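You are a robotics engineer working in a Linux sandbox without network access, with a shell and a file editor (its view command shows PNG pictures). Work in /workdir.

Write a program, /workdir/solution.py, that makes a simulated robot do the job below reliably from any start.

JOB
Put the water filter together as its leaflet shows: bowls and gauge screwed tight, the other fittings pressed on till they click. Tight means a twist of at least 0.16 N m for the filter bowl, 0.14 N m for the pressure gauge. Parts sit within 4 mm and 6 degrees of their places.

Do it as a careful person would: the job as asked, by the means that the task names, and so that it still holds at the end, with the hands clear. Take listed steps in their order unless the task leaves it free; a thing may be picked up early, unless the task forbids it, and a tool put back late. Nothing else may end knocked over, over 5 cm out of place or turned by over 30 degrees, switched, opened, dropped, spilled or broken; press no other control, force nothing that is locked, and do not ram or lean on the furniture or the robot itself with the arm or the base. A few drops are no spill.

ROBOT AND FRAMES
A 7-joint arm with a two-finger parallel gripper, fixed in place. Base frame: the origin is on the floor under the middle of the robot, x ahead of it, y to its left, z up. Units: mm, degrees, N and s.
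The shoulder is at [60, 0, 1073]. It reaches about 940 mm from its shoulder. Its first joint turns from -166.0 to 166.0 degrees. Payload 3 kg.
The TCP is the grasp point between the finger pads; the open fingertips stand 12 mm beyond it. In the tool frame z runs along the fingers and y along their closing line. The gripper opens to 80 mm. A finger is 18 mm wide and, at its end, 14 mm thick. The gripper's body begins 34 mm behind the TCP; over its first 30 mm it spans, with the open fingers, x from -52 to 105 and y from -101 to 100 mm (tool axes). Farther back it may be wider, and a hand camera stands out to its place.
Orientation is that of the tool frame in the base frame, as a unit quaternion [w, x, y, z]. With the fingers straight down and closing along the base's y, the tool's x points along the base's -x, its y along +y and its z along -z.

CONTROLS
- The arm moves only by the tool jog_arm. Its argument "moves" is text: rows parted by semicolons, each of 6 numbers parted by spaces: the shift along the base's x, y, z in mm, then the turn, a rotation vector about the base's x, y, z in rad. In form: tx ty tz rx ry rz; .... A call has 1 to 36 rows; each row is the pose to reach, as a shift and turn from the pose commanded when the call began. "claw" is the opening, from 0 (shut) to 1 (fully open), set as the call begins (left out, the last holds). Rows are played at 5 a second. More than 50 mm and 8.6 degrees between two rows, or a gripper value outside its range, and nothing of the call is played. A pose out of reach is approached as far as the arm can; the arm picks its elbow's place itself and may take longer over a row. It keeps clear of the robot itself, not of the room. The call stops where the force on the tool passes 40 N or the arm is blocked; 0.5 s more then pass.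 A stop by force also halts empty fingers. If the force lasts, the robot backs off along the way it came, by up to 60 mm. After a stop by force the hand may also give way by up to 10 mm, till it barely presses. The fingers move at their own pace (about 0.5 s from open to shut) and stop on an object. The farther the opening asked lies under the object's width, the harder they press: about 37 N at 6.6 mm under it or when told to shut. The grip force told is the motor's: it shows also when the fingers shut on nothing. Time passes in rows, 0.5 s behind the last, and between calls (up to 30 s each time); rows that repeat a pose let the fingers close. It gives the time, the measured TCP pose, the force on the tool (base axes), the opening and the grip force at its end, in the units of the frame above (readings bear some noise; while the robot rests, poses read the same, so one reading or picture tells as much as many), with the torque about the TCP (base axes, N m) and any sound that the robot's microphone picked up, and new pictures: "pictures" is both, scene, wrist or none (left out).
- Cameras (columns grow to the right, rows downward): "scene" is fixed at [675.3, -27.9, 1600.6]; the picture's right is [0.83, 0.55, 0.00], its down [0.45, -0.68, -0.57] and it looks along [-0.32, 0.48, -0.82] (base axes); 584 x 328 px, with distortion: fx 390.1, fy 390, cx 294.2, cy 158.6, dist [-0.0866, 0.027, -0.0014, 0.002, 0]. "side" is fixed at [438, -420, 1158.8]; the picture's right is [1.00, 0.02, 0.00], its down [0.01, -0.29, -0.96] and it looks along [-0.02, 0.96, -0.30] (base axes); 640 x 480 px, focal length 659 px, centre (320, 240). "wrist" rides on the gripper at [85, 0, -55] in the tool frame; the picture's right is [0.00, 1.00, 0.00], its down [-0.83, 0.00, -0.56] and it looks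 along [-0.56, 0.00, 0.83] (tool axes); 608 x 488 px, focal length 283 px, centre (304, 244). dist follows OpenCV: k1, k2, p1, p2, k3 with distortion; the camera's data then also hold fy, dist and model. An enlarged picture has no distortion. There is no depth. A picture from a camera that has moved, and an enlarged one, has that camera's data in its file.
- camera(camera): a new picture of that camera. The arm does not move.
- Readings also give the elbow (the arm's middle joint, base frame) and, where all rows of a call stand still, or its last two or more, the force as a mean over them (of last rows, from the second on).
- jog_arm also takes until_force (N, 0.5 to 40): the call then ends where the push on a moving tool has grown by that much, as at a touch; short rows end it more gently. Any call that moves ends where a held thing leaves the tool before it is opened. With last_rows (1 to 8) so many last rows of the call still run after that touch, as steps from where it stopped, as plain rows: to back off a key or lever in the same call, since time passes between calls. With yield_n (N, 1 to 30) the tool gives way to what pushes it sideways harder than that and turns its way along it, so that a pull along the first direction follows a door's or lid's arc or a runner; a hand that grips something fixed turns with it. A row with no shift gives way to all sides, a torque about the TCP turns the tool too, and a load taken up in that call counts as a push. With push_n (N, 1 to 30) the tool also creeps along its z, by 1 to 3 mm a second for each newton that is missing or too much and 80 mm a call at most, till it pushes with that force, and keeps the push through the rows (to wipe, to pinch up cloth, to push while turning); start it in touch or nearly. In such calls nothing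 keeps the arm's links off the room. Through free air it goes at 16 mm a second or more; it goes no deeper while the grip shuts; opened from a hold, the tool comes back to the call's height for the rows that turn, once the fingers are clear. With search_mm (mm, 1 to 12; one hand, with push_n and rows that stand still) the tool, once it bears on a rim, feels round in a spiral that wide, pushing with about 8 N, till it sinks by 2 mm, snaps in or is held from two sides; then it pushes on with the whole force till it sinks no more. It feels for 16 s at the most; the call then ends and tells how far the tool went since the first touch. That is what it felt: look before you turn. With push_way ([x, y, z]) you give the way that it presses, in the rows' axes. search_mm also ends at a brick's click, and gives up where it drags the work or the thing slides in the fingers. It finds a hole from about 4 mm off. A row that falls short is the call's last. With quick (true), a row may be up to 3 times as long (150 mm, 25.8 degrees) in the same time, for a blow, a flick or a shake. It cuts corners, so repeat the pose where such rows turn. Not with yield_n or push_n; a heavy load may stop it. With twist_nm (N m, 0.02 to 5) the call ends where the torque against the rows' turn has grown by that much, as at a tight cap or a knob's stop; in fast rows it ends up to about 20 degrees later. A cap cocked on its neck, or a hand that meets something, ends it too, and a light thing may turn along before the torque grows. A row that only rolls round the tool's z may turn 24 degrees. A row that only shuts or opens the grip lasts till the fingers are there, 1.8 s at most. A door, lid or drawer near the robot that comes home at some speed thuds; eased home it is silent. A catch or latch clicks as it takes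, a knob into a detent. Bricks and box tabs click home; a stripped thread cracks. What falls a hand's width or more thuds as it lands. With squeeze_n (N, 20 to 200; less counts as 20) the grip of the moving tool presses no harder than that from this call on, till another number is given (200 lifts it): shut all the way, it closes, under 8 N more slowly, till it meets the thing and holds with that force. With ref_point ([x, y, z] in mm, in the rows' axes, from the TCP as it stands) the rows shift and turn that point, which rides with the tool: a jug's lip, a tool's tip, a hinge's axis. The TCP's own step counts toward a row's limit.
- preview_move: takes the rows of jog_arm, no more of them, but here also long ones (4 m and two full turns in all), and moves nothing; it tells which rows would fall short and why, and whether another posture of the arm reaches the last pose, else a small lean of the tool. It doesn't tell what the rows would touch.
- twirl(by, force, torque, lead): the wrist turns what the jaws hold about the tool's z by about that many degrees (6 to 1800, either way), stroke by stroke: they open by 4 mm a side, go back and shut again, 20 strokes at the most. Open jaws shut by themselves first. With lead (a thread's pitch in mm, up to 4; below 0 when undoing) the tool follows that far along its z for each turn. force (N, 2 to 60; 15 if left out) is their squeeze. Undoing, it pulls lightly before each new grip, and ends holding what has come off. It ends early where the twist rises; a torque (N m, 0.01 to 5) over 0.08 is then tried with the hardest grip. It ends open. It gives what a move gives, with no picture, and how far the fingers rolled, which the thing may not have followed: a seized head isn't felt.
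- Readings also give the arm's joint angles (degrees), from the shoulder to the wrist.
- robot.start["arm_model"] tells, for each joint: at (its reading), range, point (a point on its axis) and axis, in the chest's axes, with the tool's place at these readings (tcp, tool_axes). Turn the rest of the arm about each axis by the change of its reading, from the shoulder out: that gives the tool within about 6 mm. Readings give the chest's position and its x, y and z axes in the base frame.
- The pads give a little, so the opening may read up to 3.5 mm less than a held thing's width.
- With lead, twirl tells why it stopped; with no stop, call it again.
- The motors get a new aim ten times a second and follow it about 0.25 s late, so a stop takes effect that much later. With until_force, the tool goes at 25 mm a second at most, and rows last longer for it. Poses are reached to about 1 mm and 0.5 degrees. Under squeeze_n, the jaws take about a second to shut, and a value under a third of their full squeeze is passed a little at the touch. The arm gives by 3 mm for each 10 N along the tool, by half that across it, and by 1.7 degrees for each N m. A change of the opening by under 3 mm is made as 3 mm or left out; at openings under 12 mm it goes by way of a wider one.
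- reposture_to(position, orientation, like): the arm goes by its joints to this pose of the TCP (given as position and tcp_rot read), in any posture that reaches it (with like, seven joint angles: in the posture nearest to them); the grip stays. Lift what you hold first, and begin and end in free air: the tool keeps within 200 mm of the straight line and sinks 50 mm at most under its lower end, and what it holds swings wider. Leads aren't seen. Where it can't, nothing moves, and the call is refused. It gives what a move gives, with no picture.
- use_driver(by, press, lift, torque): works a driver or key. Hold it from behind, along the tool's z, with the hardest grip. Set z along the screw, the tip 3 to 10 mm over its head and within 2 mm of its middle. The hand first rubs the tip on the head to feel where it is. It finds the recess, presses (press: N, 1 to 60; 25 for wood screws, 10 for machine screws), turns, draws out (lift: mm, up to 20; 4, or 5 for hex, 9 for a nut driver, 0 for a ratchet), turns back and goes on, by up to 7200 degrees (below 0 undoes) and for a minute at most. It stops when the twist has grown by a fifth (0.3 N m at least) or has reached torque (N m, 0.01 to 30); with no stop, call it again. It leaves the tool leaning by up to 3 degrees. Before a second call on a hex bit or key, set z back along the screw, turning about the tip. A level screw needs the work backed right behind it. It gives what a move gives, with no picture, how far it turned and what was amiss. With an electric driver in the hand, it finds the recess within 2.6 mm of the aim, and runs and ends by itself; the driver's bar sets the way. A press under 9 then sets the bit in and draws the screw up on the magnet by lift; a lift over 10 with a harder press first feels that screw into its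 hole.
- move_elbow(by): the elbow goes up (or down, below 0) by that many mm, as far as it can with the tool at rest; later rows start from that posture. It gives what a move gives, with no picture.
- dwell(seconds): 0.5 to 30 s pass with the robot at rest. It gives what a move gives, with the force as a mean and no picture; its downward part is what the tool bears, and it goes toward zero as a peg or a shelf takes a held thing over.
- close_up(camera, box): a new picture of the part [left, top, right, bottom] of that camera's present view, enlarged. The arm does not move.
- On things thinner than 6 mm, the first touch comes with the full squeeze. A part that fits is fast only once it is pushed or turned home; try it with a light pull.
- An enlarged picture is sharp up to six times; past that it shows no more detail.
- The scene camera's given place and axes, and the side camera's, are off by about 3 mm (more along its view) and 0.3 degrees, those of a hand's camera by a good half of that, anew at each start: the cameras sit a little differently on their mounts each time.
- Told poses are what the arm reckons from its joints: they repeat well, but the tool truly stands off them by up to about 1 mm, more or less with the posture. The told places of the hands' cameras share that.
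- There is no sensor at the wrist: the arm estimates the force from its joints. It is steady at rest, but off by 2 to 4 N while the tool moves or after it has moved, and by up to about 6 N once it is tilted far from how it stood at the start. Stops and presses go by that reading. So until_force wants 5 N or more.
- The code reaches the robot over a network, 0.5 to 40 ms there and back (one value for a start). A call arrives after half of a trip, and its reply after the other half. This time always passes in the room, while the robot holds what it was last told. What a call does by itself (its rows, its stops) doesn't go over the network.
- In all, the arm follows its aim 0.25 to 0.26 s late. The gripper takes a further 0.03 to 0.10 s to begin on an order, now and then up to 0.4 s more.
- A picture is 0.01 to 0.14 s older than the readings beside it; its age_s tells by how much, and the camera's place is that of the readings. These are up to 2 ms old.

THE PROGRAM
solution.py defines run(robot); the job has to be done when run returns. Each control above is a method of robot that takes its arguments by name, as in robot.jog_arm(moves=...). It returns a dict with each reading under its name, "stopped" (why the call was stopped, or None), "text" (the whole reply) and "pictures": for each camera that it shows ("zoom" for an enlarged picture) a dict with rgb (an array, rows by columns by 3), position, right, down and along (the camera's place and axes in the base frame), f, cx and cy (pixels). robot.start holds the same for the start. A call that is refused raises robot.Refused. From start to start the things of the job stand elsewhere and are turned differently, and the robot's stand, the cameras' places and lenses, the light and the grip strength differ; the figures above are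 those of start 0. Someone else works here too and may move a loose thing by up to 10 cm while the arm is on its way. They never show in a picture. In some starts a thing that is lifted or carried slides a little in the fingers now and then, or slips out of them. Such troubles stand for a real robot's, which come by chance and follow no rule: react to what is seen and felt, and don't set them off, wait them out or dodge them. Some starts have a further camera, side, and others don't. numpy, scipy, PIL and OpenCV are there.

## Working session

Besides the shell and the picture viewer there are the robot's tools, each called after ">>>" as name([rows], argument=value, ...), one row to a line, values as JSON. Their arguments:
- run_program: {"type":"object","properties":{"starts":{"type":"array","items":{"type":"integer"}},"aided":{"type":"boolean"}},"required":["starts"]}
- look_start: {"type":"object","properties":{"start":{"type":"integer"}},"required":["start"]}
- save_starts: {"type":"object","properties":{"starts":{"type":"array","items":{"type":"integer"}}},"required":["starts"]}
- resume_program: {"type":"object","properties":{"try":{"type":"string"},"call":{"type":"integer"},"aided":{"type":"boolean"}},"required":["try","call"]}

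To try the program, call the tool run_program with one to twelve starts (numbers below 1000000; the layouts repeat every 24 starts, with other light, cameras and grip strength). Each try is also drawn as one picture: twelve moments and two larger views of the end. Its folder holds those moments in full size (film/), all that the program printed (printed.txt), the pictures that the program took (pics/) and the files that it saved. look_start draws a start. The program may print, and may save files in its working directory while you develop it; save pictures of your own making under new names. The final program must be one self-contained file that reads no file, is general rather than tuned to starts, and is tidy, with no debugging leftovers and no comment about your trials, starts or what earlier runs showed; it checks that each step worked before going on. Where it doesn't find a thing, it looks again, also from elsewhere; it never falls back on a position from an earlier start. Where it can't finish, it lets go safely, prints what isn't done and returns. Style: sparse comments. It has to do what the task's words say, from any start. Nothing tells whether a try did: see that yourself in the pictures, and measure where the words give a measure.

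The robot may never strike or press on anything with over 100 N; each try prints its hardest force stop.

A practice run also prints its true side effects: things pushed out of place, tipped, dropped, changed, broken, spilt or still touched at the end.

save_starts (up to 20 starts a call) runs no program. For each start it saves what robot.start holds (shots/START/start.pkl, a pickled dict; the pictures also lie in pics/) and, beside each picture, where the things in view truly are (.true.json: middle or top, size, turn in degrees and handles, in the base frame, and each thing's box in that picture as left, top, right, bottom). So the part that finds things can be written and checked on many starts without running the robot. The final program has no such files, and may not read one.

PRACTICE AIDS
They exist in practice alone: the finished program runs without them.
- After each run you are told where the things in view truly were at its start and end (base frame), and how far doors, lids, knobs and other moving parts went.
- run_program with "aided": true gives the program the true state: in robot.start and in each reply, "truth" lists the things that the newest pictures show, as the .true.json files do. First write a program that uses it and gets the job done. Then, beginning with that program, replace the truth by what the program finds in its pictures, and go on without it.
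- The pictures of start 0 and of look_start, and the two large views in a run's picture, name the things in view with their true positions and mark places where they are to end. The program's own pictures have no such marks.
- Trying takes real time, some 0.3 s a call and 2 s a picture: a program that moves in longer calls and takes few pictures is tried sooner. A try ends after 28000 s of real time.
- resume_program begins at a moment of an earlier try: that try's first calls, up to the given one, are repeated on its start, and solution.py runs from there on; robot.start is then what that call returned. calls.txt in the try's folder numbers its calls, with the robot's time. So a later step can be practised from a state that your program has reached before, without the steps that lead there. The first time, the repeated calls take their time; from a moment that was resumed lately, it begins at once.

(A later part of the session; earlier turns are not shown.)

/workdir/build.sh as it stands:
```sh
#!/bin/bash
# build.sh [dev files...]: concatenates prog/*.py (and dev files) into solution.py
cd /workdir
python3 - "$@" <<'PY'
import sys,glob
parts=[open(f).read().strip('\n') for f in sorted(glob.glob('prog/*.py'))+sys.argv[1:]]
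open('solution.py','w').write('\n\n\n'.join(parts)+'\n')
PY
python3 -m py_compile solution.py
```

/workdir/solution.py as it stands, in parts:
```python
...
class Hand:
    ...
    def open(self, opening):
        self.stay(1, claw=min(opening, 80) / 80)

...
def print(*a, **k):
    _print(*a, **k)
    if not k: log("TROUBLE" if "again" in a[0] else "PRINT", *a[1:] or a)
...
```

```bash
cd /workdir; ./build.sh; python3 - <<'E'
import ast,re,collections
s=open('solution.py').read()
t=ast.parse(s)
defs=set()
for n in ast.walk(t):
    if isinstance(n,(ast.FunctionDef,ast.ClassDef)): defs.add(n.name)
    elif isinstance(n,ast.Name) and isinstance(n.ctx,ast.Store): defs.add(n.id)
    elif isinstance(n,ast.Attribute) and isinstance(n.ctx,ast.Store): defs.add(n.attr)
    elif isinstance(n,ast.alias): defs.add((n.asname or n.name).split('.')[0])
    elif isinstance(n,ast.arg): defs.add(n.arg)
c=collections.Counter(re.findall(r'[A-Za-z_]\w*',s))
print([d for d in defs if c[d]<2])
# locals stored but never loaded
for f in ast.walk(t):
    if isinstance(f,ast.FunctionDef):
        st={n.id for n in ast.walk(f) if isinstance(n,ast.Name) and isinstance(n.ctx,ast.Store)}|{a.arg for a in f.args.args}
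        ld={n.id for n in ast.walk(f) if isinstance(n,ast.Name) and isinstance(n.ctx,ast.Load)}
        if st-ld-{'_','self'}: print(f.name, st-ld-{'_','self'})
E
grep -n "open(\|truth\|pickle\|import os\|print(" solution.py | grep -v "hand.open\|self.open\|def open"; wc solution.py; md5sum solution.py
```

```text
['run']
1843:                print("Looking again:", trouble)
1869:    print("Not done: " + ", ".join(left) if left else "The filter is put together.")
 1869 10817 89175 solution.py
07401044bea74a0694234d53eee1ac2e  solution.py
```

>>> run_program(starts=[300,301,302,303,304,305,306,307,308,309,310,311], aided=false)

```text
start 300: the program ran to its end; ended at 1297 s after 632 calls; force stops 1, the hardest at 40 N; side effects: none; picture: runs/078_start300/film.png
truly, at the start (base frame, mm): filter base middle [404.0, 468.0, 770.0], turned -43.0 degrees; cartridge seal middle [254.0, 336.0, 736.0], turned 154.0 degrees; sediment cartridge middle [98.0, 590.0, 777.0], turned 115.0 degrees; cartridge seal middle [302.0, 671.0, 736.0], turned 155.0 degrees; carbon cartridge middle [230.0, 607.0, 777.0], turned -133.0 degrees; cartridge seal middle [180.0, 490.0, 736.0], turned -22.0 degrees; ceramic cartridge middle [501.0, 620.0, 777.0], turned -126.0 degrees; filter bowl middle [673.0, 421.0, 758.0], turned 178.0 degrees; filter bowl middle [552.0, 567.0, 758.0], turned -5.0 degrees; filter bowl middle [535.0, 323.0, 758.0], turned 50.0 degrees; inlet elbow middle [158.0, 646.0, 740.0], turned -46.0 degrees; pressure gauge middle [420.0, 668.0, 744.0], turned 141.0 degrees; drain cap middle [186.0, 403.0, 740.0], turned 90.0 degrees; tap knob middle [255.0, 443.0, 742.0], turned 124.0 degrees; filter spout middle [388.0, 281.0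, 815.0], turned -34.0 degrees; spout holder middle [385.0, 283.0, 743.0], turned -34.0 degrees
truly, at the end (base frame, mm): filter base middle [401.0, 468.0, 770.0], turned -43.0 degrees; cartridge seal middle [419.0, 486.0, 784.0], turned -84.0 degrees; sediment cartridge middle [356.0, 544.0, 837.0], turned 148.0 degrees; cartridge seal middle [356.0, 544.0, 784.0], turned 53.0 degrees; carbon cartridge middle [419.0, 487.0, 837.0], turned 154.0 degrees; cartridge seal middle [481.0, 429.0, 784.0], turned -96.0 degrees; ceramic cartridge middle [481.0, 429.0, 837.0], turned -77.0 degrees; filter bowl middle [419.0, 487.0, 828.0], turned 55.0 degrees; filter bowl middle [481.0, 429.0, 828.0], turned 13.0 degrees; filter bowl middle [356.0, 544.0, 828.0], turned 2.0 degrees; inlet elbow middle [291.0, 512.0, 778.0], turned -43.0 degrees; pressure gauge middle [334.0, 472.0, 776.0], turned -7.0 degrees; drain cap middle [373.0, 437.0, 772.0], turned -10.0 degrees; tap knob middle [411.0, 402.0, 774.0], turned 100.0 degrees; filter spout middle [471.0, 346.0, 836.0], turned -43.0 degrees; spout holder middle [386.0, 283.0, 743.0], turned -34.0 degrees
Looking again: the filter bowl isn't where it was
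The filter is put together.

start 301: the program ran to its end; ended at 1241 s after 602 calls; force stops 0; side effects: none; picture: runs/078_start301/film.png
truly, at the start (base frame, mm): filter base middle [456.0, 600.0, 770.0], turned -48.0 degrees; cartridge seal middle [417.0, 460.0, 736.0], turned -133.0 degrees; sediment cartridge middle [342.0, 546.0, 777.0], turned -51.0 degrees; cartridge seal middle [356.0, 398.0, 736.0], turned -154.0 degrees; carbon cartridge middle [266.0, 793.0, 777.0], turned -141.0 degrees; cartridge seal middle [326.0, 449.0, 736.0], turned -83.0 degrees; ceramic cartridge middle [492.0, 715.0, 777.0], turned 136.0 degrees; filter bowl middle [690.0, 458.0, 758.0], turned 109.0 degrees; filter bowl middle [604.0, 408.0, 758.0], turned -70.0 degrees; filter bowl middle [467.0, 377.0, 758.0], turned 150.0 degrees; inlet elbow middle [237.0, 705.0, 740.0], turned 32.0 degrees; pressure gauge middle [367.0, 804.0, 744.0], turned -118.0 degrees; drain cap middle [54.0, 716.0, 740.0], turned 58.0 degrees; tap knob middle [245.0, 527.0, 742.0], turned 150.0 degrees; filter spout middle [418.0, 310.0, 815.0], turned -45.0 degrees; spout holder middle [415.0, 313.0, 743.0], turned -45.0 degrees
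truly, at the end (base frame, mm): filter base middle [457.0, 599.0, 770.0], turned -48.0 degrees; cartridge seal middle [533.0, 554.0, 784.0], turned -30.0 degrees; sediment cartridge middle [418.0, 679.0, 837.0], turned -173.0 degrees; cartridge seal middle [475.0, 617.0, 784.0], turned -114.0 degrees; carbon cartridge middle [476.0, 617.0, 837.0], turned -174.0 degrees; cartridge seal middle [418.0, 680.0, 784.0], turned -22.0 degrees; ceramic cartridge middle [533.0, 554.0, 837.0], turned 14.0 degrees; filter bowl middle [533.0, 554.0, 828.0], turned -3.0 degrees; filter bowl middle [476.0, 617.0, 828.0], turned -77.0 degrees; filter bowl middle [419.0, 680.0, 828.0], turned -168.0 degrees; inlet elbow middle [351.0, 653.0, 778.0], turned -47.0 degrees; pressure gauge middle [391.0, 610.0, 776.0], turned -149.0 degrees; drain cap middle [426.0, 571.0, 772.0], turned -80.0 degrees; tap knob middle [460.0, 533.0, 774.0], turned 12.0 degrees; filter spout middle [515.0, 472.0, 836.0], turned -48.0 degrees; spout holder middle [416.0, 314.0, 743.0], turned -46.0 degrees
Looking again: the filter bowl isn't where it was
The filter is put together.

start 302: the program ran to its end; ended at 1378 s after 668 calls; force stops 2, the hardest at 40 N; side effects: none; picture: runs/078_start302/film.png
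truly, at the start (base frame, mm): filter base middle [690.0, -21.0, 770.0], turned -96.0 degrees; cartridge seal middle [518.0, -29.0, 736.0], turned -159.0 degrees; sediment cartridge middle [816.0, -51.0, 777.0], turned 177.0 degrees; cartridge seal middle [452.0, 38.0, 736.0], turned -32.0 degrees; carbon cartridge middle [814.0, 217.0, 777.0], turned -102.0 degrees; cartridge seal middle [690.0, 204.0, 736.0], turned 108.0 degrees; ceramic cartridge middle [540.0, 119.0, 777.0], turned -141.0 degrees; filter bowl middle [781.0, -267.0, 758.0], turned 22.0 degrees; filter bowl middle [819.0, -118.0, 758.0], turned 125.0 degrees; filter bowl middle [616.0, -215.0, 758.0], turned -5.0 degrees; inlet elbow middle [461.0, 146.0, 740.0], turned 33.0 degrees; pressure gauge middle [489.0, 262.0, 744.0], turned 127.0 degrees; drain cap middle [825.0, 21.0, 740.0], turned -136.0 degrees; tap knob middle [514.0, 23.0, 742.0], turned 11.0 degrees; filter spout middle [485.0, -169.0, 815.0], turned -88.0 degrees; spout holder middle [485.0, -165.0, 743.0], turned -88.0 degrees
truly, at the end (base frame, mm): filter base middle [692.0, -19.0, 770.0], turned -96.0 degrees; cartridge seal middle [709.0, -106.0, 784.0], turned -89.0 degrees; sediment cartridge middle [726.0, 63.0, 837.0], turned -8.0 degrees; cartridge seal middle [717.0, -22.0, 784.0], turned 124.0 degrees; carbon cartridge middle [718.0, -22.0, 837.0], turned -89.0 degrees; cartridge seal middle [726.0, 62.0, 784.0], turned 12.0 degrees; ceramic cartridge middle [709.0, -106.0, 837.0], turned -63.0 degrees; filter bowl middle [709.0, -106.0, 828.0], turned -70.0 degrees; filter bowl middle [718.0, -22.0, 828.0], turned 3.0 degrees; filter bowl middle [726.0, 63.0, 828.0], turned -62.0 degrees; inlet elbow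 middle [661.0, 96.0, 778.0], turned -96.0 degrees; pressure gauge middle [655.0, 37.0, 776.0], turned -104.0 degrees; drain cap middle [650.0, -15.0, 772.0], turned -65.0 degrees; tap knob middle [644.0, -66.0, 774.0], turned -114.0 degrees; filter spout middle [636.0, -147.0, 836.0], turned -96.0 degrees; spout holder middle [485.0, -165.0, 743.0], turned -88.0 degrees
Looking again: the inlet elbow doesn't stand right on its stub
Looking again: not to be seen: inlet elbow
The filter is put together.

start 303: the program ran to its end; ended at 1596 s after 714 calls; force stops 0; side effects: none; picture: runs/078_start303/film.png
truly, at the start (base frame, mm): filter base middle [537.0, 581.0, 770.0], turned 117.0 degrees; cartridge seal middle [349.0, 802.0, 736.0], turned -69.0 degrees; sediment cartridge middle [368.0, 717.0, 777.0], turned 100.0 degrees; cartridge seal middle [265.0, 549.0, 736.0], turned 100.0 degrees; carbon cartridge middle [454.0, 792.0, 777.0], turned 67.0 degrees; cartridge seal middle [257.0, 624.0, 736.0], turned 157.0 degrees; ceramic cartridge middle [183.0, 650.0, 777.0], turned -27.0 degrees; filter bowl middle [764.0, 489.0, 758.0], turned -177.0 degrees; filter bowl middle [651.0, 397.0, 796.0], turned 64.0 degrees; filter bowl middle [596.0, 313.0, 796.0], turned 41.0 degrees; inlet elbow middle [357.0, 386.0, 740.0], turned 127.0 degrees; pressure gauge middle [411.0, 459.0, 744.0], turned 43.0 degrees; drain cap middle [350.0, 468.0, 740.0], turned 155.0 degrees; tap knob middle [533.0, 227.0, 742.0], turned -172.0 degrees; filter spout middle [454.0, 338.0, 815.0], turned -26.0 degrees; jar lid middle [173.0, 754.0, 738.0], turned 45.0 degrees
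truly, at the end (base frame, mm): filter base middle [501.0, 516.0, 770.0], turned -43.0 degrees; cartridge seal middle [581.0, 478.0, 784.0], turned -141.0 degrees; sediment cartridge middle [457.0, 592.0, 837.0], turned -91.0 degrees; cartridge seal middle [518.0, 535.0, 784.0], turned 116.0 degrees; carbon cartridge middle [519.0, 535.0, 837.0], turned 175.0 degrees; cartridge seal middle [457.0, 592.0, 784.0], turned -80.0 degrees; ceramic cartridge middle [581.0, 478.0, 837.0], turned -114.0 degrees; filter bowl middle [581.0, 477.0, 828.0], turned -35.0 degrees; filter bowl middle [456.0, 593.0, 828.0], turned 66.0 degrees; filter bowl middle [519.0, 535.0, 828.0], turned -121.0 degrees; inlet elbow middle [391.0, 560.0, 778.0], turned -42.0 degrees; pressure gauge middle [434.0, 520.0, 776.0], turned 0.0 degrees; drain cap middle [473.0, 485.0, 772.0], turned 109.0 degrees; tap knob middle [533.0, 227.0, 742.0], turned -172.0 degrees; filter spout middle [454.0, 338.0, 815.0], turned -26.0 degrees; spout holder middle [451.0, 339.0, 743.0], turned -26.0 degrees
Looking again: no way to fit the tap knob
Looking again: no way to fit the tap knob
Looking again: no way to fit the tap knob
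Looking again: no way to fit the tap knob
Looking again: no way to fit the tap knob
Looking again: no way to fit the tap knob
Looking again: no way to fit the tap knob
Looking again: no way to fit the tap knob
Looking again: no way to fit the tap knob
Looking again: no way to fit the tap knob
Looking again: no way to fit the tap knob
Not done: tap knob, spout

start 304: the program ran to its end; ended at 1227 s after 583 calls; force stops 0; side effects: none; picture: runs/078_start304/film.png
truly, at the start (base frame, mm): filter base middle [424.0, 573.0, 770.0], turned -45.0 degrees; cartridge seal middle [337.0, 818.0, 736.0], turned -101.0 degrees; sediment cartridge middle [176.0, 685.0, 777.0], turned -98.0 degrees; cartridge seal middle [227.0, 429.0, 736.0], turned -46.0 degrees; carbon cartridge middle [296.0, 695.0, 777.0], turned -61.0 degrees; cartridge seal middle [520.0, 663.0, 736.0], turned 39.0 degrees; ceramic cartridge middle [153.0, 508.0, 777.0], turned -87.0 degrees; filter bowl middle [451.0, 385.0, 758.0], turned -48.0 degrees; filter bowl middle [315.0, 488.0, 758.0], turned -53.0 degrees; filter bowl middle [638.0, 526.0, 758.0], turned 99.0 degrees; inlet elbow middle [157.0, 595.0, 740.0], turned 25.0 degrees; pressure gauge middle [115.0, 642.0, 744.0], turned 170.0 degrees; drain cap middle [354.0, 383.0, 740.0], turned 139.0 degrees; tap knob middle [287.0, 345.0, 742.0], turned -32.0 degrees; filter spout middle [412.0, 275.0, 815.0], turned -51.0 degrees; jar lid middle [102.0, 754.0, 738.0], turned 45.0 degrees
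truly, at the end (base frame, mm): filter base middle [427.0, 571.0, 770.0], turned -45.0 degrees; cartridge seal middle [504.0, 529.0, 784.0], turned -26.0 degrees; sediment cartridge middle [385.0, 650.0, 837.0], turned -172.0 degrees; cartridge seal middle [385.0, 650.0, 784.0], turned -92.0 degrees; carbon cartridge middle [445.0, 590.0, 837.0], turned -46.0 degrees; cartridge seal middle [445.0, 589.0, 784.0], turned 132.0 degrees; ceramic cartridge middle [505.0, 530.0, 837.0], turned 124.0 degrees; filter bowl middle [505.0, 529.0, 828.0], turned -179.0 degrees; filter bowl middle [445.0, 589.0, 828.0], turned -105.0 degrees; filter bowl middle [385.0, 650.0, 828.0], turned -83.0 degrees; inlet elbow middle [319.0, 620.0, 778.0], turned -45.0 degrees; pressure gauge middle [360.0, 578.0, 776.0], turned -39.0 degrees; drain cap middle [397.0, 541.0, 772.0], turned -71.0 degrees; tap knob middle [434.0, 505.0, 774.0], turned -165.0 degrees; filter spout middle [491.0, 447.0, 836.0], turned -45.0 degrees; spout holder middle [410.0, 278.0, 743.0], turned -51.0 degrees
The filter is put together.

start 305: the program ran to its end; ended at 1301 s after 629 calls; force stops 0; side effects: none; picture: runs/078_start305/film.png
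truly, at the start (base frame, mm): filter base middle [460.0, 467.0, 770.0], turned -45.0 degrees; cartridge seal middle [521.0, 608.0, 736.0], turned -120.0 degrees; sediment cartridge middle [347.0, 354.0, 777.0], turned 174.0 degrees; cartridge seal middle [622.0, 503.0, 736.0], turned 32.0 degrees; carbon cartridge middle [253.0, 572.0, 777.0], turned 149.0 degrees; cartridge seal middle [368.0, 601.0, 736.0], turned 138.0 degrees; ceramic cartridge middle [310.0, 623.0, 777.0], turned 61.0 degrees; filter bowl middle [719.0, 396.0, 758.0], turned 123.0 degrees; filter bowl middle [600.0, 357.0, 758.0], turned 44.0 degrees; filter bowl middle [555.0, 220.0, 758.0], turned -71.0 degrees; inlet elbow middle [418.0, 708.0, 740.0], turned 101.0 degrees; pressure gauge middle [270.0, 481.0, 744.0], turned 76.0 degrees; drain cap middle [422.0, 335.0, 740.0], turned -178.0 degrees; tap knob middle [323.0, 423.0, 742.0], turned -22.0 degrees; filter spout middle [426.0, 210.0, 815.0], turned -33.0 degrees; jar lid middle [137.0, 648.0, 738.0], turned 45.0 degrees
truly, at the end (base frame, mm): filter base middle [456.0, 469.0, 770.0], turned -42.0 degrees; cartridge seal middle [410.0, 545.0, 784.0], turned -119.0 degrees; sediment cartridge middle [410.0, 545.0, 837.0], turned 162.0 degrees; cartridge seal middle [474.0, 488.0, 784.0], turned -79.0 degrees; carbon cartridge middle [473.0, 488.0, 837.0], turned -162.0 degrees; cartridge seal middle [536.0, 432.0, 784.0], turned 125.0 degrees; ceramic cartridge middle [536.0, 432.0, 837.0], turned 152.0 degrees; filter bowl middle [537.0, 432.0, 828.0], turned -50.0 degrees; filter bowl middle [410.0, 545.0, 828.0], turned -136.0 degrees; filter bowl middle [473.0, 488.0, 828.0], turned 18.0 degrees; inlet elbow middle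 [346.0, 512.0, 778.0], turned -42.0 degrees; pressure gauge middle [389.0, 473.0, 776.0], turned -132.0 degrees; drain cap middle [428.0, 438.0, 772.0], turned -40.0 degrees; tap knob middle [467.0, 403.0, 774.0], turned 11.0 degrees; filter spout middle [527.0, 349.0, 836.0], turned -42.0 degrees; spout holder middle [423.0, 212.0, 743.0], turned -33.0 degrees
Looking again: the drain cap isn't where it was
The filter is put together.

start 306: the program ran to its end; ended at 1115 s after 531 calls; force stops 0; side effects: none; picture: runs/078_start306/film.png
truly, at the start (base frame, mm): filter base middle [495.0, 502.0, 770.0], turned -45.0 degrees; cartridge seal middle [557.0, 609.0, 736.0], turned -170.0 degrees; sediment cartridge middle [319.0, 459.0, 777.0], turned -3.0 degrees; cartridge seal middle [366.0, 685.0, 736.0], turned 32.0 degrees; carbon cartridge middle [669.0, 504.0, 777.0], turned 167.0 degrees; cartridge seal middle [301.0, 653.0, 736.0], turned 93.0 degrees; ceramic cartridge middle [258.0, 499.0, 777.0], turned -56.0 degrees; filter bowl middle [743.0, 415.0, 758.0], turned -12.0 degrees; filter bowl middle [651.0, 357.0, 758.0], turned -46.0 degrees; filter bowl middle [579.0, 283.0, 758.0], turned -40.0 degrees; inlet elbow middle [220.0, 557.0, 740.0], turned 54.0 degrees; pressure gauge middle [373.0, 411.0, 744.0], turned 38.0 degrees; drain cap middle [273.0, 698.0, 740.0], turned 25.0 degrees; tap knob middle [243.0, 425.0, 742.0], turned 140.0 degrees; filter spout middle [487.0, 234.0, 815.0], turned -27.0 degrees; spout holder middle [484.0, 236.0, 743.0], turned -27.0 degrees
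truly, at the end (base frame, mm): filter base middle [498.0, 504.0, 770.0], turned -45.0 degrees; cartridge seal middle [456.0, 582.0, 784.0], turned -7.0 degrees; sediment cartridge middle [457.0, 582.0, 837.0], turned -151.0 degrees; cartridge seal middle [516.0, 522.0, 784.0], turned -23.0 degrees; carbon cartridge middle [516.0, 523.0, 837.0], turned 150.0 degrees; cartridge seal middle [576.0, 461.0, 784.0], turned 121.0 degrees; ceramic cartridge middle [576.0, 462.0, 837.0], turned 153.0 degrees; filter bowl middle [576.0, 462.0, 828.0], turned -19.0 degrees; filter bowl middle [516.0, 522.0, 828.0], turned -15.0 degrees; filter bowl middle [456.0, 582.0, 828.0], turned -90.0 degrees; inlet elbow middle [390.0, 553.0, 778.0], turned -43.0 degrees; pressure gauge middle [431.0, 511.0, 776.0], turned -37.0 degrees; drain cap middle [468.0, 474.0, 772.0], turned -66.0 degrees; tap knob middle [504.0, 437.0, 774.0], turned -54.0 degrees; filter spout middle [562.0, 379.0, 836.0], turned -45.0 degrees; spout holder middle [484.0, 236.0, 743.0], turned -26.0 degrees
The filter is put together.

start 307: the program ran to its end; ended at 1886 s after 861 calls; force stops 0; side effects: wf spout on the floor; picture: runs/078_start307/film.png
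truly, at the start (base frame, mm): filter base middle [389.0, 608.0, 770.0], turned -45.0 degrees; cartridge seal middle [140.0, 706.0, 736.0], turned 44.0 degrees; sediment cartridge middle [397.0, 791.0, 777.0], turned 20.0 degrees; cartridge seal middle [166.0, 758.0, 736.0], turned 76.0 degrees; carbon cartridge middle [240.0, 769.0, 777.0], turned -61.0 degrees; cartridge seal middle [167.0, 648.0, 736.0], turned 159.0 degrees; ceramic cartridge middle [52.0, 669.0, 777.0], turned -58.0 degrees; filter bowl middle [594.0, 520.0, 758.0], turned -37.0 degrees; filter bowl middle [510.0, 670.0, 758.0], turned 104.0 degrees; filter bowl middle [478.0, 399.0, 796.0], turned 23.0 degrees; inlet elbow middle [325.0, 467.0, 740.0], turned 163.0 degrees; pressure gauge middle [285.0, 515.0, 744.0], turned 49.0 degrees; drain cap middle [223.0, 447.0, 740.0], turned 179.0 degrees; tap knob middle [251.0, 562.0, 742.0], turned 117.0 degrees; filter spout middle [388.0, 311.0, 815.0], turned -36.0 degrees; spout holder middle [385.0, 313.0, 743.0], turned -36.0 degrees
truly, at the end (base frame, mm): filter base middle [389.0, 608.0, 770.0], turned -46.0 degrees; cartridge seal middle [407.0, 626.0, 784.0], turned -9.0 degrees; sediment cartridge middle [348.0, 686.0, 837.0], turned -12.0 degrees; cartridge seal middle [348.0, 687.0, 784.0], turned -57.0 degrees; carbon cartridge middle [407.0, 626.0, 837.0], turned -107.0 degrees; cartridge seal middle [467.0, 565.0, 784.0], turned 84.0 degrees; ceramic cartridge middle [467.0, 565.0, 837.0], turned 180.0 degrees; filter bowl middle [348.0, 686.0, 828.0], turned 165.0 degrees; filter bowl middle [467.0, 565.0, 828.0], turned 131.0 degrees; filter bowl middle [408.0, 626.0, 828.0], turned 83.0 degrees; inlet elbow middle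 [282.0, 658.0, 778.0], turned -49.0 degrees; pressure gauge middle [323.0, 615.0, 776.0], turned -31.0 degrees; drain cap middle [359.0, 578.0, 772.0], turned 18.0 degrees; tap knob middle [395.0, 541.0, 774.0], turned 162.0 degrees; filter spout middle [676.0, 281.0, 9.0], turned -86.0 degrees; spout holder middle [385.0, 313.0, 743.0], turned -36.0 degrees
Looking again: stopped in row 4: the held thing left the tool; the commanded pose is now the measured one
Looking again: stopped in row 5: the held thing left the tool; the commanded pose is now the measured one
Looking again: stopped in row 6: the held thing left the tool; the commanded pose is now the measured one
Looking again: not to be seen: spout
Looking again: the spout wasn't caught
Looking again: no way to fit the spout
Looking again: the spout wasn't caught
Looking again: the spout wasn't caught
Looking again: the spout wasn't caught
Looking again: no way to fit the spout
Looking again: the spout wasn't caught
Looking again: no way to fit the spout
Looking again: no way to fit the spout
Not done: spout

start 308: the program ran to its end; ended at 1481 s after 721 calls; force stops 0; side effects: none; picture: runs/078_start308/film.png
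truly, at the start (base frame, mm): filter base middle [460.0, 608.0, 770.0], turned -45.0 degrees; cartridge seal middle [200.0, 522.0, 736.0], turned -62.0 degrees; sediment cartridge middle [148.0, 648.0, 777.0], turned 31.0 degrees; cartridge seal middle [362.0, 748.0, 736.0], turned 95.0 degrees; carbon cartridge middle [335.0, 821.0, 777.0], turned 111.0 degrees; cartridge seal middle [199.0, 703.0, 736.0], turned 107.0 degrees; ceramic cartridge middle [283.0, 707.0, 777.0], turned -47.0 degrees; filter bowl middle [604.0, 663.0, 758.0], turned -69.0 degrees; filter bowl middle [638.0, 465.0, 758.0], turned 125.0 degrees; filter bowl middle [516.0, 383.0, 758.0], turned -46.0 degrees; inlet elbow middle [425.0, 803.0, 740.0], turned -20.0 degrees; pressure gauge middle [284.0, 516.0, 744.0], turned -30.0 degrees; drain cap middle [344.0, 548.0, 740.0], turned -136.0 degrees; tap knob middle [367.0, 471.0, 742.0], turned 100.0 degrees; filter spout middle [427.0, 342.0, 815.0], turned -59.0 degrees; spout holder middle [425.0, 345.0, 743.0], turned -59.0 degrees
truly, at the end (base frame, mm): filter base middle [457.0, 547.0, 770.0], turned -65.0 degrees; cartridge seal middle [444.0, 635.0, 784.0], turned 86.0 degrees; sediment cartridge middle [444.0, 635.0, 837.0], turned 90.0 degrees; cartridge seal middle [516.0, 482.0, 784.0], turned 31.0 degrees; carbon cartridge middle [480.0, 558.0, 837.0], turned -178.0 degrees; cartridge seal middle [481.0, 558.0, 784.0], turned 133.0 degrees; ceramic cartridge middle [516.0, 482.0, 837.0], turned 70.0 degrees; filter bowl middle [480.0, 558.0, 828.0], turned 40.0 degrees; filter bowl middle [517.0, 482.0, 828.0], turned 2.0 degrees; filter bowl middle [444.0, 635.0, 828.0], turned 10.0 degrees; inlet elbow middle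 [372.0, 629.0, 778.0], turned -65.0 degrees; pressure gauge middle [397.0, 576.0, 776.0], turned -169.0 degrees; drain cap middle [419.0, 529.0, 772.0], turned -140.0 degrees; tap knob middle [441.0, 482.0, 774.0], turned 67.0 degrees; filter spout middle [476.0, 409.0, 836.0], turned -65.0 degrees; spout holder middle [426.0, 345.0, 743.0], turned -59.0 degrees
The filter is put together.

start 309: the program ran to its end; ended at 1248 s after 603 calls; force stops 0; side effects: none; picture: runs/078_start309/film.png
truly, at the start (base frame, mm): filter base middle [415.0, 501.0, 770.0], turned -41.0 degrees; cartridge seal middle [172.0, 489.0, 736.0], turned -78.0 degrees; sediment cartridge middle [520.0, 583.0, 777.0], turned -97.0 degrees; cartridge seal middle [88.0, 475.0, 736.0], turned 96.0 degrees; carbon cartridge middle [266.0, 459.0, 777.0], turned -126.0 degrees; cartridge seal middle [238.0, 563.0, 736.0], turned 65.0 degrees; ceramic cartridge middle [245.0, 335.0, 777.0], turned 36.0 degrees; filter bowl middle [429.0, 661.0, 758.0], turned 133.0 degrees; filter bowl middle [649.0, 420.0, 758.0], turned 153.0 degrees; filter bowl middle [518.0, 273.0, 758.0], turned 117.0 degrees; inlet elbow middle [249.0, 700.0, 740.0], turned -109.0 degrees; pressure gauge middle [29.0, 572.0, 744.0], turned -85.0 degrees; drain cap middle [307.0, 325.0, 740.0], turned -134.0 degrees; tap knob middle [467.0, 147.0, 742.0], turned -154.0 degrees; filter spout middle [407.0, 221.0, 815.0], turned -42.0 degrees; spout holder middle [405.0, 224.0, 743.0], turned -42.0 degrees
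truly, at the end (base frame, mm): filter base middle [416.0, 503.0, 770.0], turned -39.0 degrees; cartridge seal middle [432.0, 523.0, 784.0], turned 112.0 degrees; sediment cartridge middle [367.0, 578.0, 837.0], turned 62.0 degrees; cartridge seal middle [498.0, 470.0, 784.0], turned 118.0 degrees; carbon cartridge middle [432.0, 523.0, 837.0], turned -42.0 degrees; cartridge seal middle [367.0, 577.0, 784.0], turned 114.0 degrees; ceramic cartridge middle [498.0, 470.0, 837.0], turned -121.0 degrees; filter bowl middle [498.0, 470.0, 828.0], turned -72.0 degrees; filter bowl middle [367.0, 577.0, 828.0], turned 140.0 degrees; filter bowl middle [432.0, 524.0, 828.0], turned 6.0 degrees; inlet elbow middle [303.0, 541.0, 778.0], turned -40.0 degrees; pressure gauge middle [349.0, 504.0, 776.0], turned 41.0 degrees; drain cap middle [389.0, 471.0, 772.0], turned 17.0 degrees; tap knob middle [429.0, 438.0, 774.0], turned 106.0 degrees; filter spout middle [492.0, 386.0, 836.0], turned -39.0 degrees; spout holder middle [405.0, 224.0, 743.0], turned -43.0 degrees
The filter is put together.

start 310: the program ran to its end; ended at 1534 s after 740 calls; force stops 0; side effects: none; picture: runs/078_start310/film.png
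truly, at the start (base frame, mm): filter base middle [489.0, 558.0, 770.0], turned -40.0 degrees; cartridge seal middle [229.0, 586.0, 736.0], turned -64.0 degrees; sediment cartridge middle [104.0, 656.0, 777.0], turned -98.0 degrees; cartridge seal middle [437.0, 420.0, 736.0], turned -22.0 degrees; carbon cartridge middle [417.0, 783.0, 777.0], turned 120.0 degrees; cartridge seal middle [298.0, 555.0, 736.0], turned -73.0 degrees; ceramic cartridge middle [519.0, 718.0, 777.0], turned 21.0 degrees; filter bowl middle [704.0, 458.0, 758.0], turned -1.0 degrees; filter bowl middle [617.0, 636.0, 758.0], turned 116.0 degrees; filter bowl middle [583.0, 330.0, 758.0], turned 144.0 degrees; inlet elbow middle [307.0, 636.0, 740.0], turned 81.0 degrees; pressure gauge middle [273.0, 753.0, 744.0], turned 130.0 degrees; drain cap middle [433.0, 349.0, 740.0], turned -99.0 degrees; tap knob middle [358.0, 460.0, 742.0], turned -40.0 degrees; filter spout middle [503.0, 270.0, 815.0], turned -35.0 degrees
truly, at the end (base frame, mm): filter base middle [430.0, 601.0, 770.0], turned -69.0 degrees; cartridge seal middle [484.0, 531.0, 784.0], turned -162.0 degrees; sediment cartridge middle [424.0, 689.0, 837.0], turned -151.0 degrees; cartridge seal middle [424.0, 689.0, 784.0], turned -77.0 degrees; carbon cartridge middle [455.0, 610.0, 837.0], turned -99.0 degrees; cartridge seal middle [454.0, 610.0, 784.0], turned 175.0 degrees; ceramic cartridge middle [484.0, 531.0, 837.0], turned -47.0 degrees; filter bowl middle [454.0, 610.0, 828.0], turned -32.0 degrees; filter bowl middle [485.0, 531.0, 828.0], turned 10.0 degrees; filter bowl middle [424.0, 690.0, 828.0], turned 178.0 degrees; inlet elbow middle [351.0, 689.0, 778.0], turned -71.0 degrees; pressure gauge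 middle [372.0, 634.0, 776.0], turned 46.0 degrees; drain cap middle [391.0, 586.0, 772.0], turned 57.0 degrees; tap knob middle [409.0, 537.0, 774.0], turned -19.0 degrees; filter spout middle [439.0, 461.0, 836.0], turned -69.0 degrees; spout holder middle [500.0, 272.0, 743.0], turned -35.0 degrees
Looking again: the seal wasn't caught
Looking again: no room for the hand at the filter bowl
Looking again: the inlet elbow doesn't stand right on its stub
Looking again: not to be seen: inlet elbow
The filter is put together.

start 311: the program ran to its end; ended at 1255 s after 602 calls; force stops 0; side effects: none; picture: runs/078_start311/film.png
truly, at the start (base frame, mm): filter base middle [443.0, 651.0, 770.0], turned -68.0 degrees; cartridge seal middle [290.0, 481.0, 736.0], turned -48.0 degrees; sediment cartridge middle [127.0, 734.0, 777.0], turned -53.0 degrees; cartridge seal middle [212.0, 752.0, 736.0], turned 41.0 degrees; carbon cartridge middle [317.0, 827.0, 777.0], turned -157.0 degrees; cartridge seal middle [227.0, 535.0, 736.0], turned 124.0 degrees; ceramic cartridge middle [76.0, 694.0, 777.0], turned -168.0 degrees; filter bowl middle [660.0, 524.0, 758.0], turned 68.0 degrees; filter bowl middle [416.0, 443.0, 758.0], turned -4.0 degrees; filter bowl middle [566.0, 428.0, 758.0], turned 112.0 degrees; inlet elbow middle [160.0, 678.0, 740.0], turned 4.0 degrees; pressure gauge middle [300.0, 566.0, 744.0], turned -99.0 degrees; drain cap middle [117.0, 559.0, 740.0], turned -30.0 degrees; tap knob middle [162.0, 526.0, 742.0], turned 27.0 degrees; filter spout middle [396.0, 297.0, 815.0], turned -43.0 degrees; jar lid middle [66.0, 789.0, 738.0], turned 45.0 degrees
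truly, at the end (base frame, mm): filter base middle [442.0, 649.0, 770.0], turned -68.0 degrees; cartridge seal middle [435.0, 737.0, 784.0], turned 35.0 degrees; sediment cartridge middle [434.0, 737.0, 837.0], turned -2.0 degrees; cartridge seal middle [497.0, 579.0, 784.0], turned -147.0 degrees; carbon cartridge middle [466.0, 658.0, 837.0], turned 164.0 degrees; cartridge seal middle [466.0, 659.0, 784.0], turned -50.0 degrees; ceramic cartridge middle [497.0, 580.0, 837.0], turned -161.0 degrees; filter bowl middle [498.0, 580.0, 828.0], turned -45.0 degrees; filter bowl middle [435.0, 737.0, 828.0], turned -158.0 degrees; filter bowl middle [466.0, 658.0, 828.0], turned -38.0 degrees; inlet elbow middle [362.0, 736.0, 778.0], turned -69.0 degrees; pressure gauge middle [384.0, 682.0, 776.0], turned -107.0 degrees; drain cap middle [403.0, 633.0, 772.0], turned -158.0 degrees; tap knob middle [422.0, 585.0, 774.0], turned 168.0 degrees; filter spout middle [452.0, 509.0, 836.0], turned -69.0 degrees; spout holder middle [393.0, 299.0, 743.0], turned -43.0 degrees
Looking again: not to be seen: spout
Looking again: not to be seen: spout
Looking again: not to be seen: spout
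The filter is put together.
```

```bash
cd /workdir; uptime; ps aux --sort=-%cpu | head -5; ls runs/078_start303 runs/078_start307; ls runs/078_start303/pics | wc -l; tail -5 runs/078_start303/calls.txt | cut -c1-250; cat dev/log.py; cat resume.py; cat t72.py; cat why.py
```

```text
 05:05:15 up 1 day,  8:01,  0 users,  load average: 0.80, 0.90, 0.96
USER       PID %CPU %MEM    VSZ   RSS TTY      STAT START   TIME COMMAND
root         1  0.4  0.3  67740 15384 ?        S<Ll Dec27   8:31 /process_api --firecracker-init --addr 0.0.0.0:2024 --max-ws-buffer-size 32768 --block-local-connections --log-vsock-port 5002 --control-vsock-port 5001 --listen-vsock-port 2024 --tcp-readiness-only --auth-required
root     21105  0.2  0.0      0     0 ?        I    05:03   0:00 [kworker/1:1-virtio_vsock]
root     21106  0.1  0.0      0     0 ?        I    05:03   0:00 [kdamond.0]
runs/078_start303:
calls.txt
film
film.png
pics
printed.txt
solution.py

runs/078_start307:
calls.txt
film
film.png
pics
printed.txt
solution.py
240
710 1592.0 s jog_arm
711 1592.7 s jog_arm
712 1594.4 s reposture_to
713 1595.2 s jog_arm
714 1595.9 s reposture_to
import pickle, time, sys, traceback
np.set_printoptions(precision=1, suppress=True, linewidth=200)
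ALL = [BASE, LEAFLET, HOLDER, *LIDS, *PARTS]
LOG, NCALL, JOB, STATES, LOOKS, RESUME = open("log.txt", "w"), [0], [None], [], [], None
def log(*a): print(*a, file=LOG, flush=True)
def kidx(k): return 0 if k.name == "filter base" else ALL.index(k)
def snapshot(job):
    w, m = job.world, job.held
    return dict(call=NCALL[0], things=[(kidx(t.kind), t.pose.copy(), SEATS.index(t.seat) if t.seat else None, t.turned, t.doubts) for t in w.things],
        placed=job.placed and w.things.index(job.placed), vantage=job.vantage, upset=job.upset,
        done=[SEATS.index(s) for s in w.done], ground=w.ground, offset=job.hand.offset, gain=job.hand.gains, search_at=job.search_at, troubles=job.troubles,
        arm=job.hand.arm.__dict__, held=m and (w.things.index(m.thing) if m.thing in w.things else None, SEATS.index(m.seat) if m.seat else None, m.goal, m.rest, m.source, m.target, m.grasp, m.grip.__dict__, m.cost))
def restore(job, s):
    w = job.world
    w.things = [Thing(ALL[k], T, None if i is None else SEATS[i], *x) for k, T, i, *x in s["things"]]
    w.done = [SEATS[i] for i in s["done"]]; w.ground = s["ground"]
    w.base = next((t for t in w.things if t.kind is BASE), None)
    if w.base: w.base.kind = assembly(w.done); w.site = w.base.pose
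    job.placed, job.vantage, job.upset = s.get('placed') and w.things[s['placed']], s.get('vantage'), s.get('upset', False)
    job.hand.offset, job.hand.gains, job.search_at, job.troubles = s["offset"], np.reshape(s["gain"], (-1, int((np.size(s["gain"]) / 3) ** 0.5), 3)), s["search_at"], s["troubles"]
    if s["held"] and s["held"][0] is not None:
        i, seat, goal, rest, source, target, grasp, g, cost = s["held"]; t = w.things[i]
        job.held = Move(t, None if seat is None else SEATS[seat], goal, rest, source, target, grasp, t.kind.grips[g] if isinstance(g, int) else Grip(**g), cost)
CENTRE = {"filter base": (0,0,40), "seal": (0,0,6), "filter bowl": (0,0,66), "spout": (29.75,0,73), "inlet elbow": (7,0,16)}
def versus(thing):
    truth = JOB[0].hand.reading.get("truth") or []
    c = apply(thing.pose, CENTRE.get(thing.kind.name, thing.kind.middle))
    ts = [t for t in truth if thing.kind.name in t["name"]]
    if not ts: return ""
    t = min(ts, key=lambda t: norm(c - t["centre"]))
    return f"err {c - t['centre']} tilt {angle(thing.pose[:3,2], Z):.1f}/{t['tilt']} yaw {heading(thing.pose[:2,0]):.1f}/{t['yaw']}"
def wrap(cls, name, before=None, after=None):
    f = getattr(cls, name)
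    def g(self, *a, **k):
        x = before(self, *a, **k) if before else None
        r = f(self, *a, **k)
        if after: after(self, r, x, *a, **k)
        return r
    setattr(cls, name, g)
def after_call(h, r, x, control, **k):
    NCALL[0] += 1; d = h.reading
    if control == "preview_move":
        if "short" in d["text"]: log("  PREVIEW", d["text"][:150])
        return
    opts = {a: (round(b, 2) if isinstance(b, float) else b) for a, b in k.items() if a not in ("moves", "push_way", "box")}
    extra = [l for l in d["text"].splitlines() if "heard" in l or "felt" in l or "search" in l]
    log(f"    #{NCALL[0]} t{d['time']} n{k.get('moves', '').count(';') + 1} {opts} p{d['position']} F{d['ft_force']} Tz{d['wrist_torque'][2]} w{d['width']} g{d['grip_force']:.0f} q{[round(v) for v in d['joint angles']]}", (r or "")[:110], *extra)
wrap(Hand, "call", after=after_call)
def after_look(h, view, x, box=None):
    if not box:
        d = dict(view.__dict__); d.pop("fingers"); d["rgb"] = np.uint8(np.clip(view.rgb, 0, 255)); d["opening"] = h.width
        pickle.dump(dict(view=d, state=snapshot(JOB[0]), truth=h.reading.get("truth")), open(f"look{NCALL[0]:04d}.pkl", "wb"))
wrap(Hand, "look", after=after_look)
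def after_follow(w, r, T, thing, views):
    s = judge(thing.kind, thing.pose, views, w.solids([thing]))
    if r is False or len(views) == 1: log(f"  follow {thing.kind.name} {r} score {s[0]:.2f} share {s[2]:.2f} moved {thing.pose[:3,3] - T[:3,3]} {apart(T, thing.pose)[1]:.1f}", versus(thing))
wrap(World, "follow", lambda w, thing, views: thing.pose, after_follow)
wrap(Job, "lower", lambda job, tool, **k: (setattr(job.held.thing, "pose", job.hand.pose @ inv(job.held.grasp)), log("  in hand:", versus(job.held.thing))))
def lean_of(T): return int(angle(-T[:3, 2], Z))
def before_take(job, m): log(f"take {m.thing.kind.name} at {m.thing.middle} -> {m.goal} cost {m.cost:.1f} lean {lean_of(m.source @ m.grasp)},{lean_of(m.target @ m.grasp)} grip {m.thing.kind.grips.index(m.grip) if m.grip in m.thing.kind.grips else 'MAKESHIFT %.0f' % m.grip.width}")
wrap(Job, "take", before_take)
wrap(World, "refind", lambda w, t, v: t.pose, lambda w, r, T, t, v: log(f"  refind {t.kind.name} {r} doubts {t.doubts} moved {t.pose[:3,3] - T[:3,3]} {apart(T, t.pose)[1]:.1f}", versus(t)))
wrap(Job, "screw", lambda job, t: log("screw", t.kind.name), lambda job, r, x, t: log(f"  screwed {t.turned:.0f}"))
wrap(Job, "deliver", lambda job: log("deliver", job.held.thing.kind.name, job.held.goal))
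wrap(Job, "survey", lambda job: log("survey"), lambda job, r, x: log("  missing", [k.name for k in PARTS if job.world.wanted(k) > 0], "leaflets", len(job.world.of(LEAFLET))))
_print = print
def print(*a, **k):
    _print(*a, **k)
    if not k: log("TROUBLE" if "again" in a[0] else "PRINT", *a[1:] or a)
def before_advance(job):
    STATES.append(snapshot(job)); pickle.dump(STATES, open("states.pkl", "wb")); log(f"[{len(STATES) - 1}] call {NCALL[0]} cpu {time.process_time():.0f}")
wrap(Job, "advance", before_advance)
_init = Job.__init__
def init(job, robot):
    JOB[0] = job
    if RESUME is None: return _init(job, robot)
    s = pickle.loads(RESUME); NCALL[0] = s["call"]
    def arm_init(a, start): a.__dict__.update(s["arm"])
    Arm.__init__ = arm_init; Hand.calibrate = lambda h: True
    robot.start["pictures"] = {"scene": dict(position=[0, 0, 2000], along=[0, 0, -1])}
    _init(job, robot); restore(job, s)
Job.__init__ = init

_best_fit = best_fit
def best_fit(kind, starts, views, others, *how):
    R, score = _best_fit(kind, starts, views, others, *how)
    if len(how) > 1:
        T, spread, frame = starts[0], how[1], how[2]
        s = judge(kind, R, views, others); d = inv(frame) @ R @ inv(T) @ frame; hand = False
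        log(f"  fit {'hand' if hand else 'seat'} {kind.name} score {judge(kind, T, views, others)[0]:.2f}>{score:.2f} share {s[2]:.2f} by {d[:3,3]} {np.degrees(rotvec(d[:3,:3]))}", "" if hand else versus(Thing(kind, R)))
    return R, score
# resume.py RUN K [python statements editing s]: writes dev/_resume.py for state K of that run; prints the call number
exec(open('/workdir/h.py').read())
w,s=load_state(sys.argv[1],int(sys.argv[2]))
s['gain']=np.float16(s['gain'])
if len(sys.argv)>3: exec(sys.argv[3])
open('/workdir/dev/_resume.py','w').write('RESUME = '+repr(pickle.dumps(s))+'\n'); print('call',s['call'])
exec(open('/workdir/h.py').read())
for a in sys.argv[1:]:
    w=any_world(a); t=time.time(); m=w.next_move()
    print(a,m.thing.kind.name,m.goal,round(m.cost,1),'width',round(m.grip.width,1),'at',m.grasp[:3,3],'lean',lean(m.source@m.grasp),'makeshift',m.grip not in m.thing.kind.grips,round(time.time()-t))
exec(open('/workdir/h.py').read())
ims=[]
for a in sys.argv[1:]:
    w=any_world(a); ims.append(top(w.things,0.5,a,w.ground))
    for seat in w.open_seats():
        for t in w.of(seat.kind):
            P=Planner(arm,t.kind); print(a,t.kind.name,t.middle.round(),'tilt',angle(t.pose[:3,2],Z).round(),'ease %.1f %.1f'%(P.ease(t.pose,w.relief([t])),P.ease(t.pose,w.relief(w.of(*PARTS)))),why(P,t.pose,w.relief([t])),'| seat %.1f'%P.ease(w.start_of(seat),w.relief([t])),why(P,w.start_of(seat),w.relief([t])),'base r %.0f a %.0f'%(w.reach(w.base.pose[:3,3]),angle(w.base.pose[:2,1],w.base.pose[:2,3]-[60,0])))
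save('top',grid(ims,min(3,len(ims))))
```

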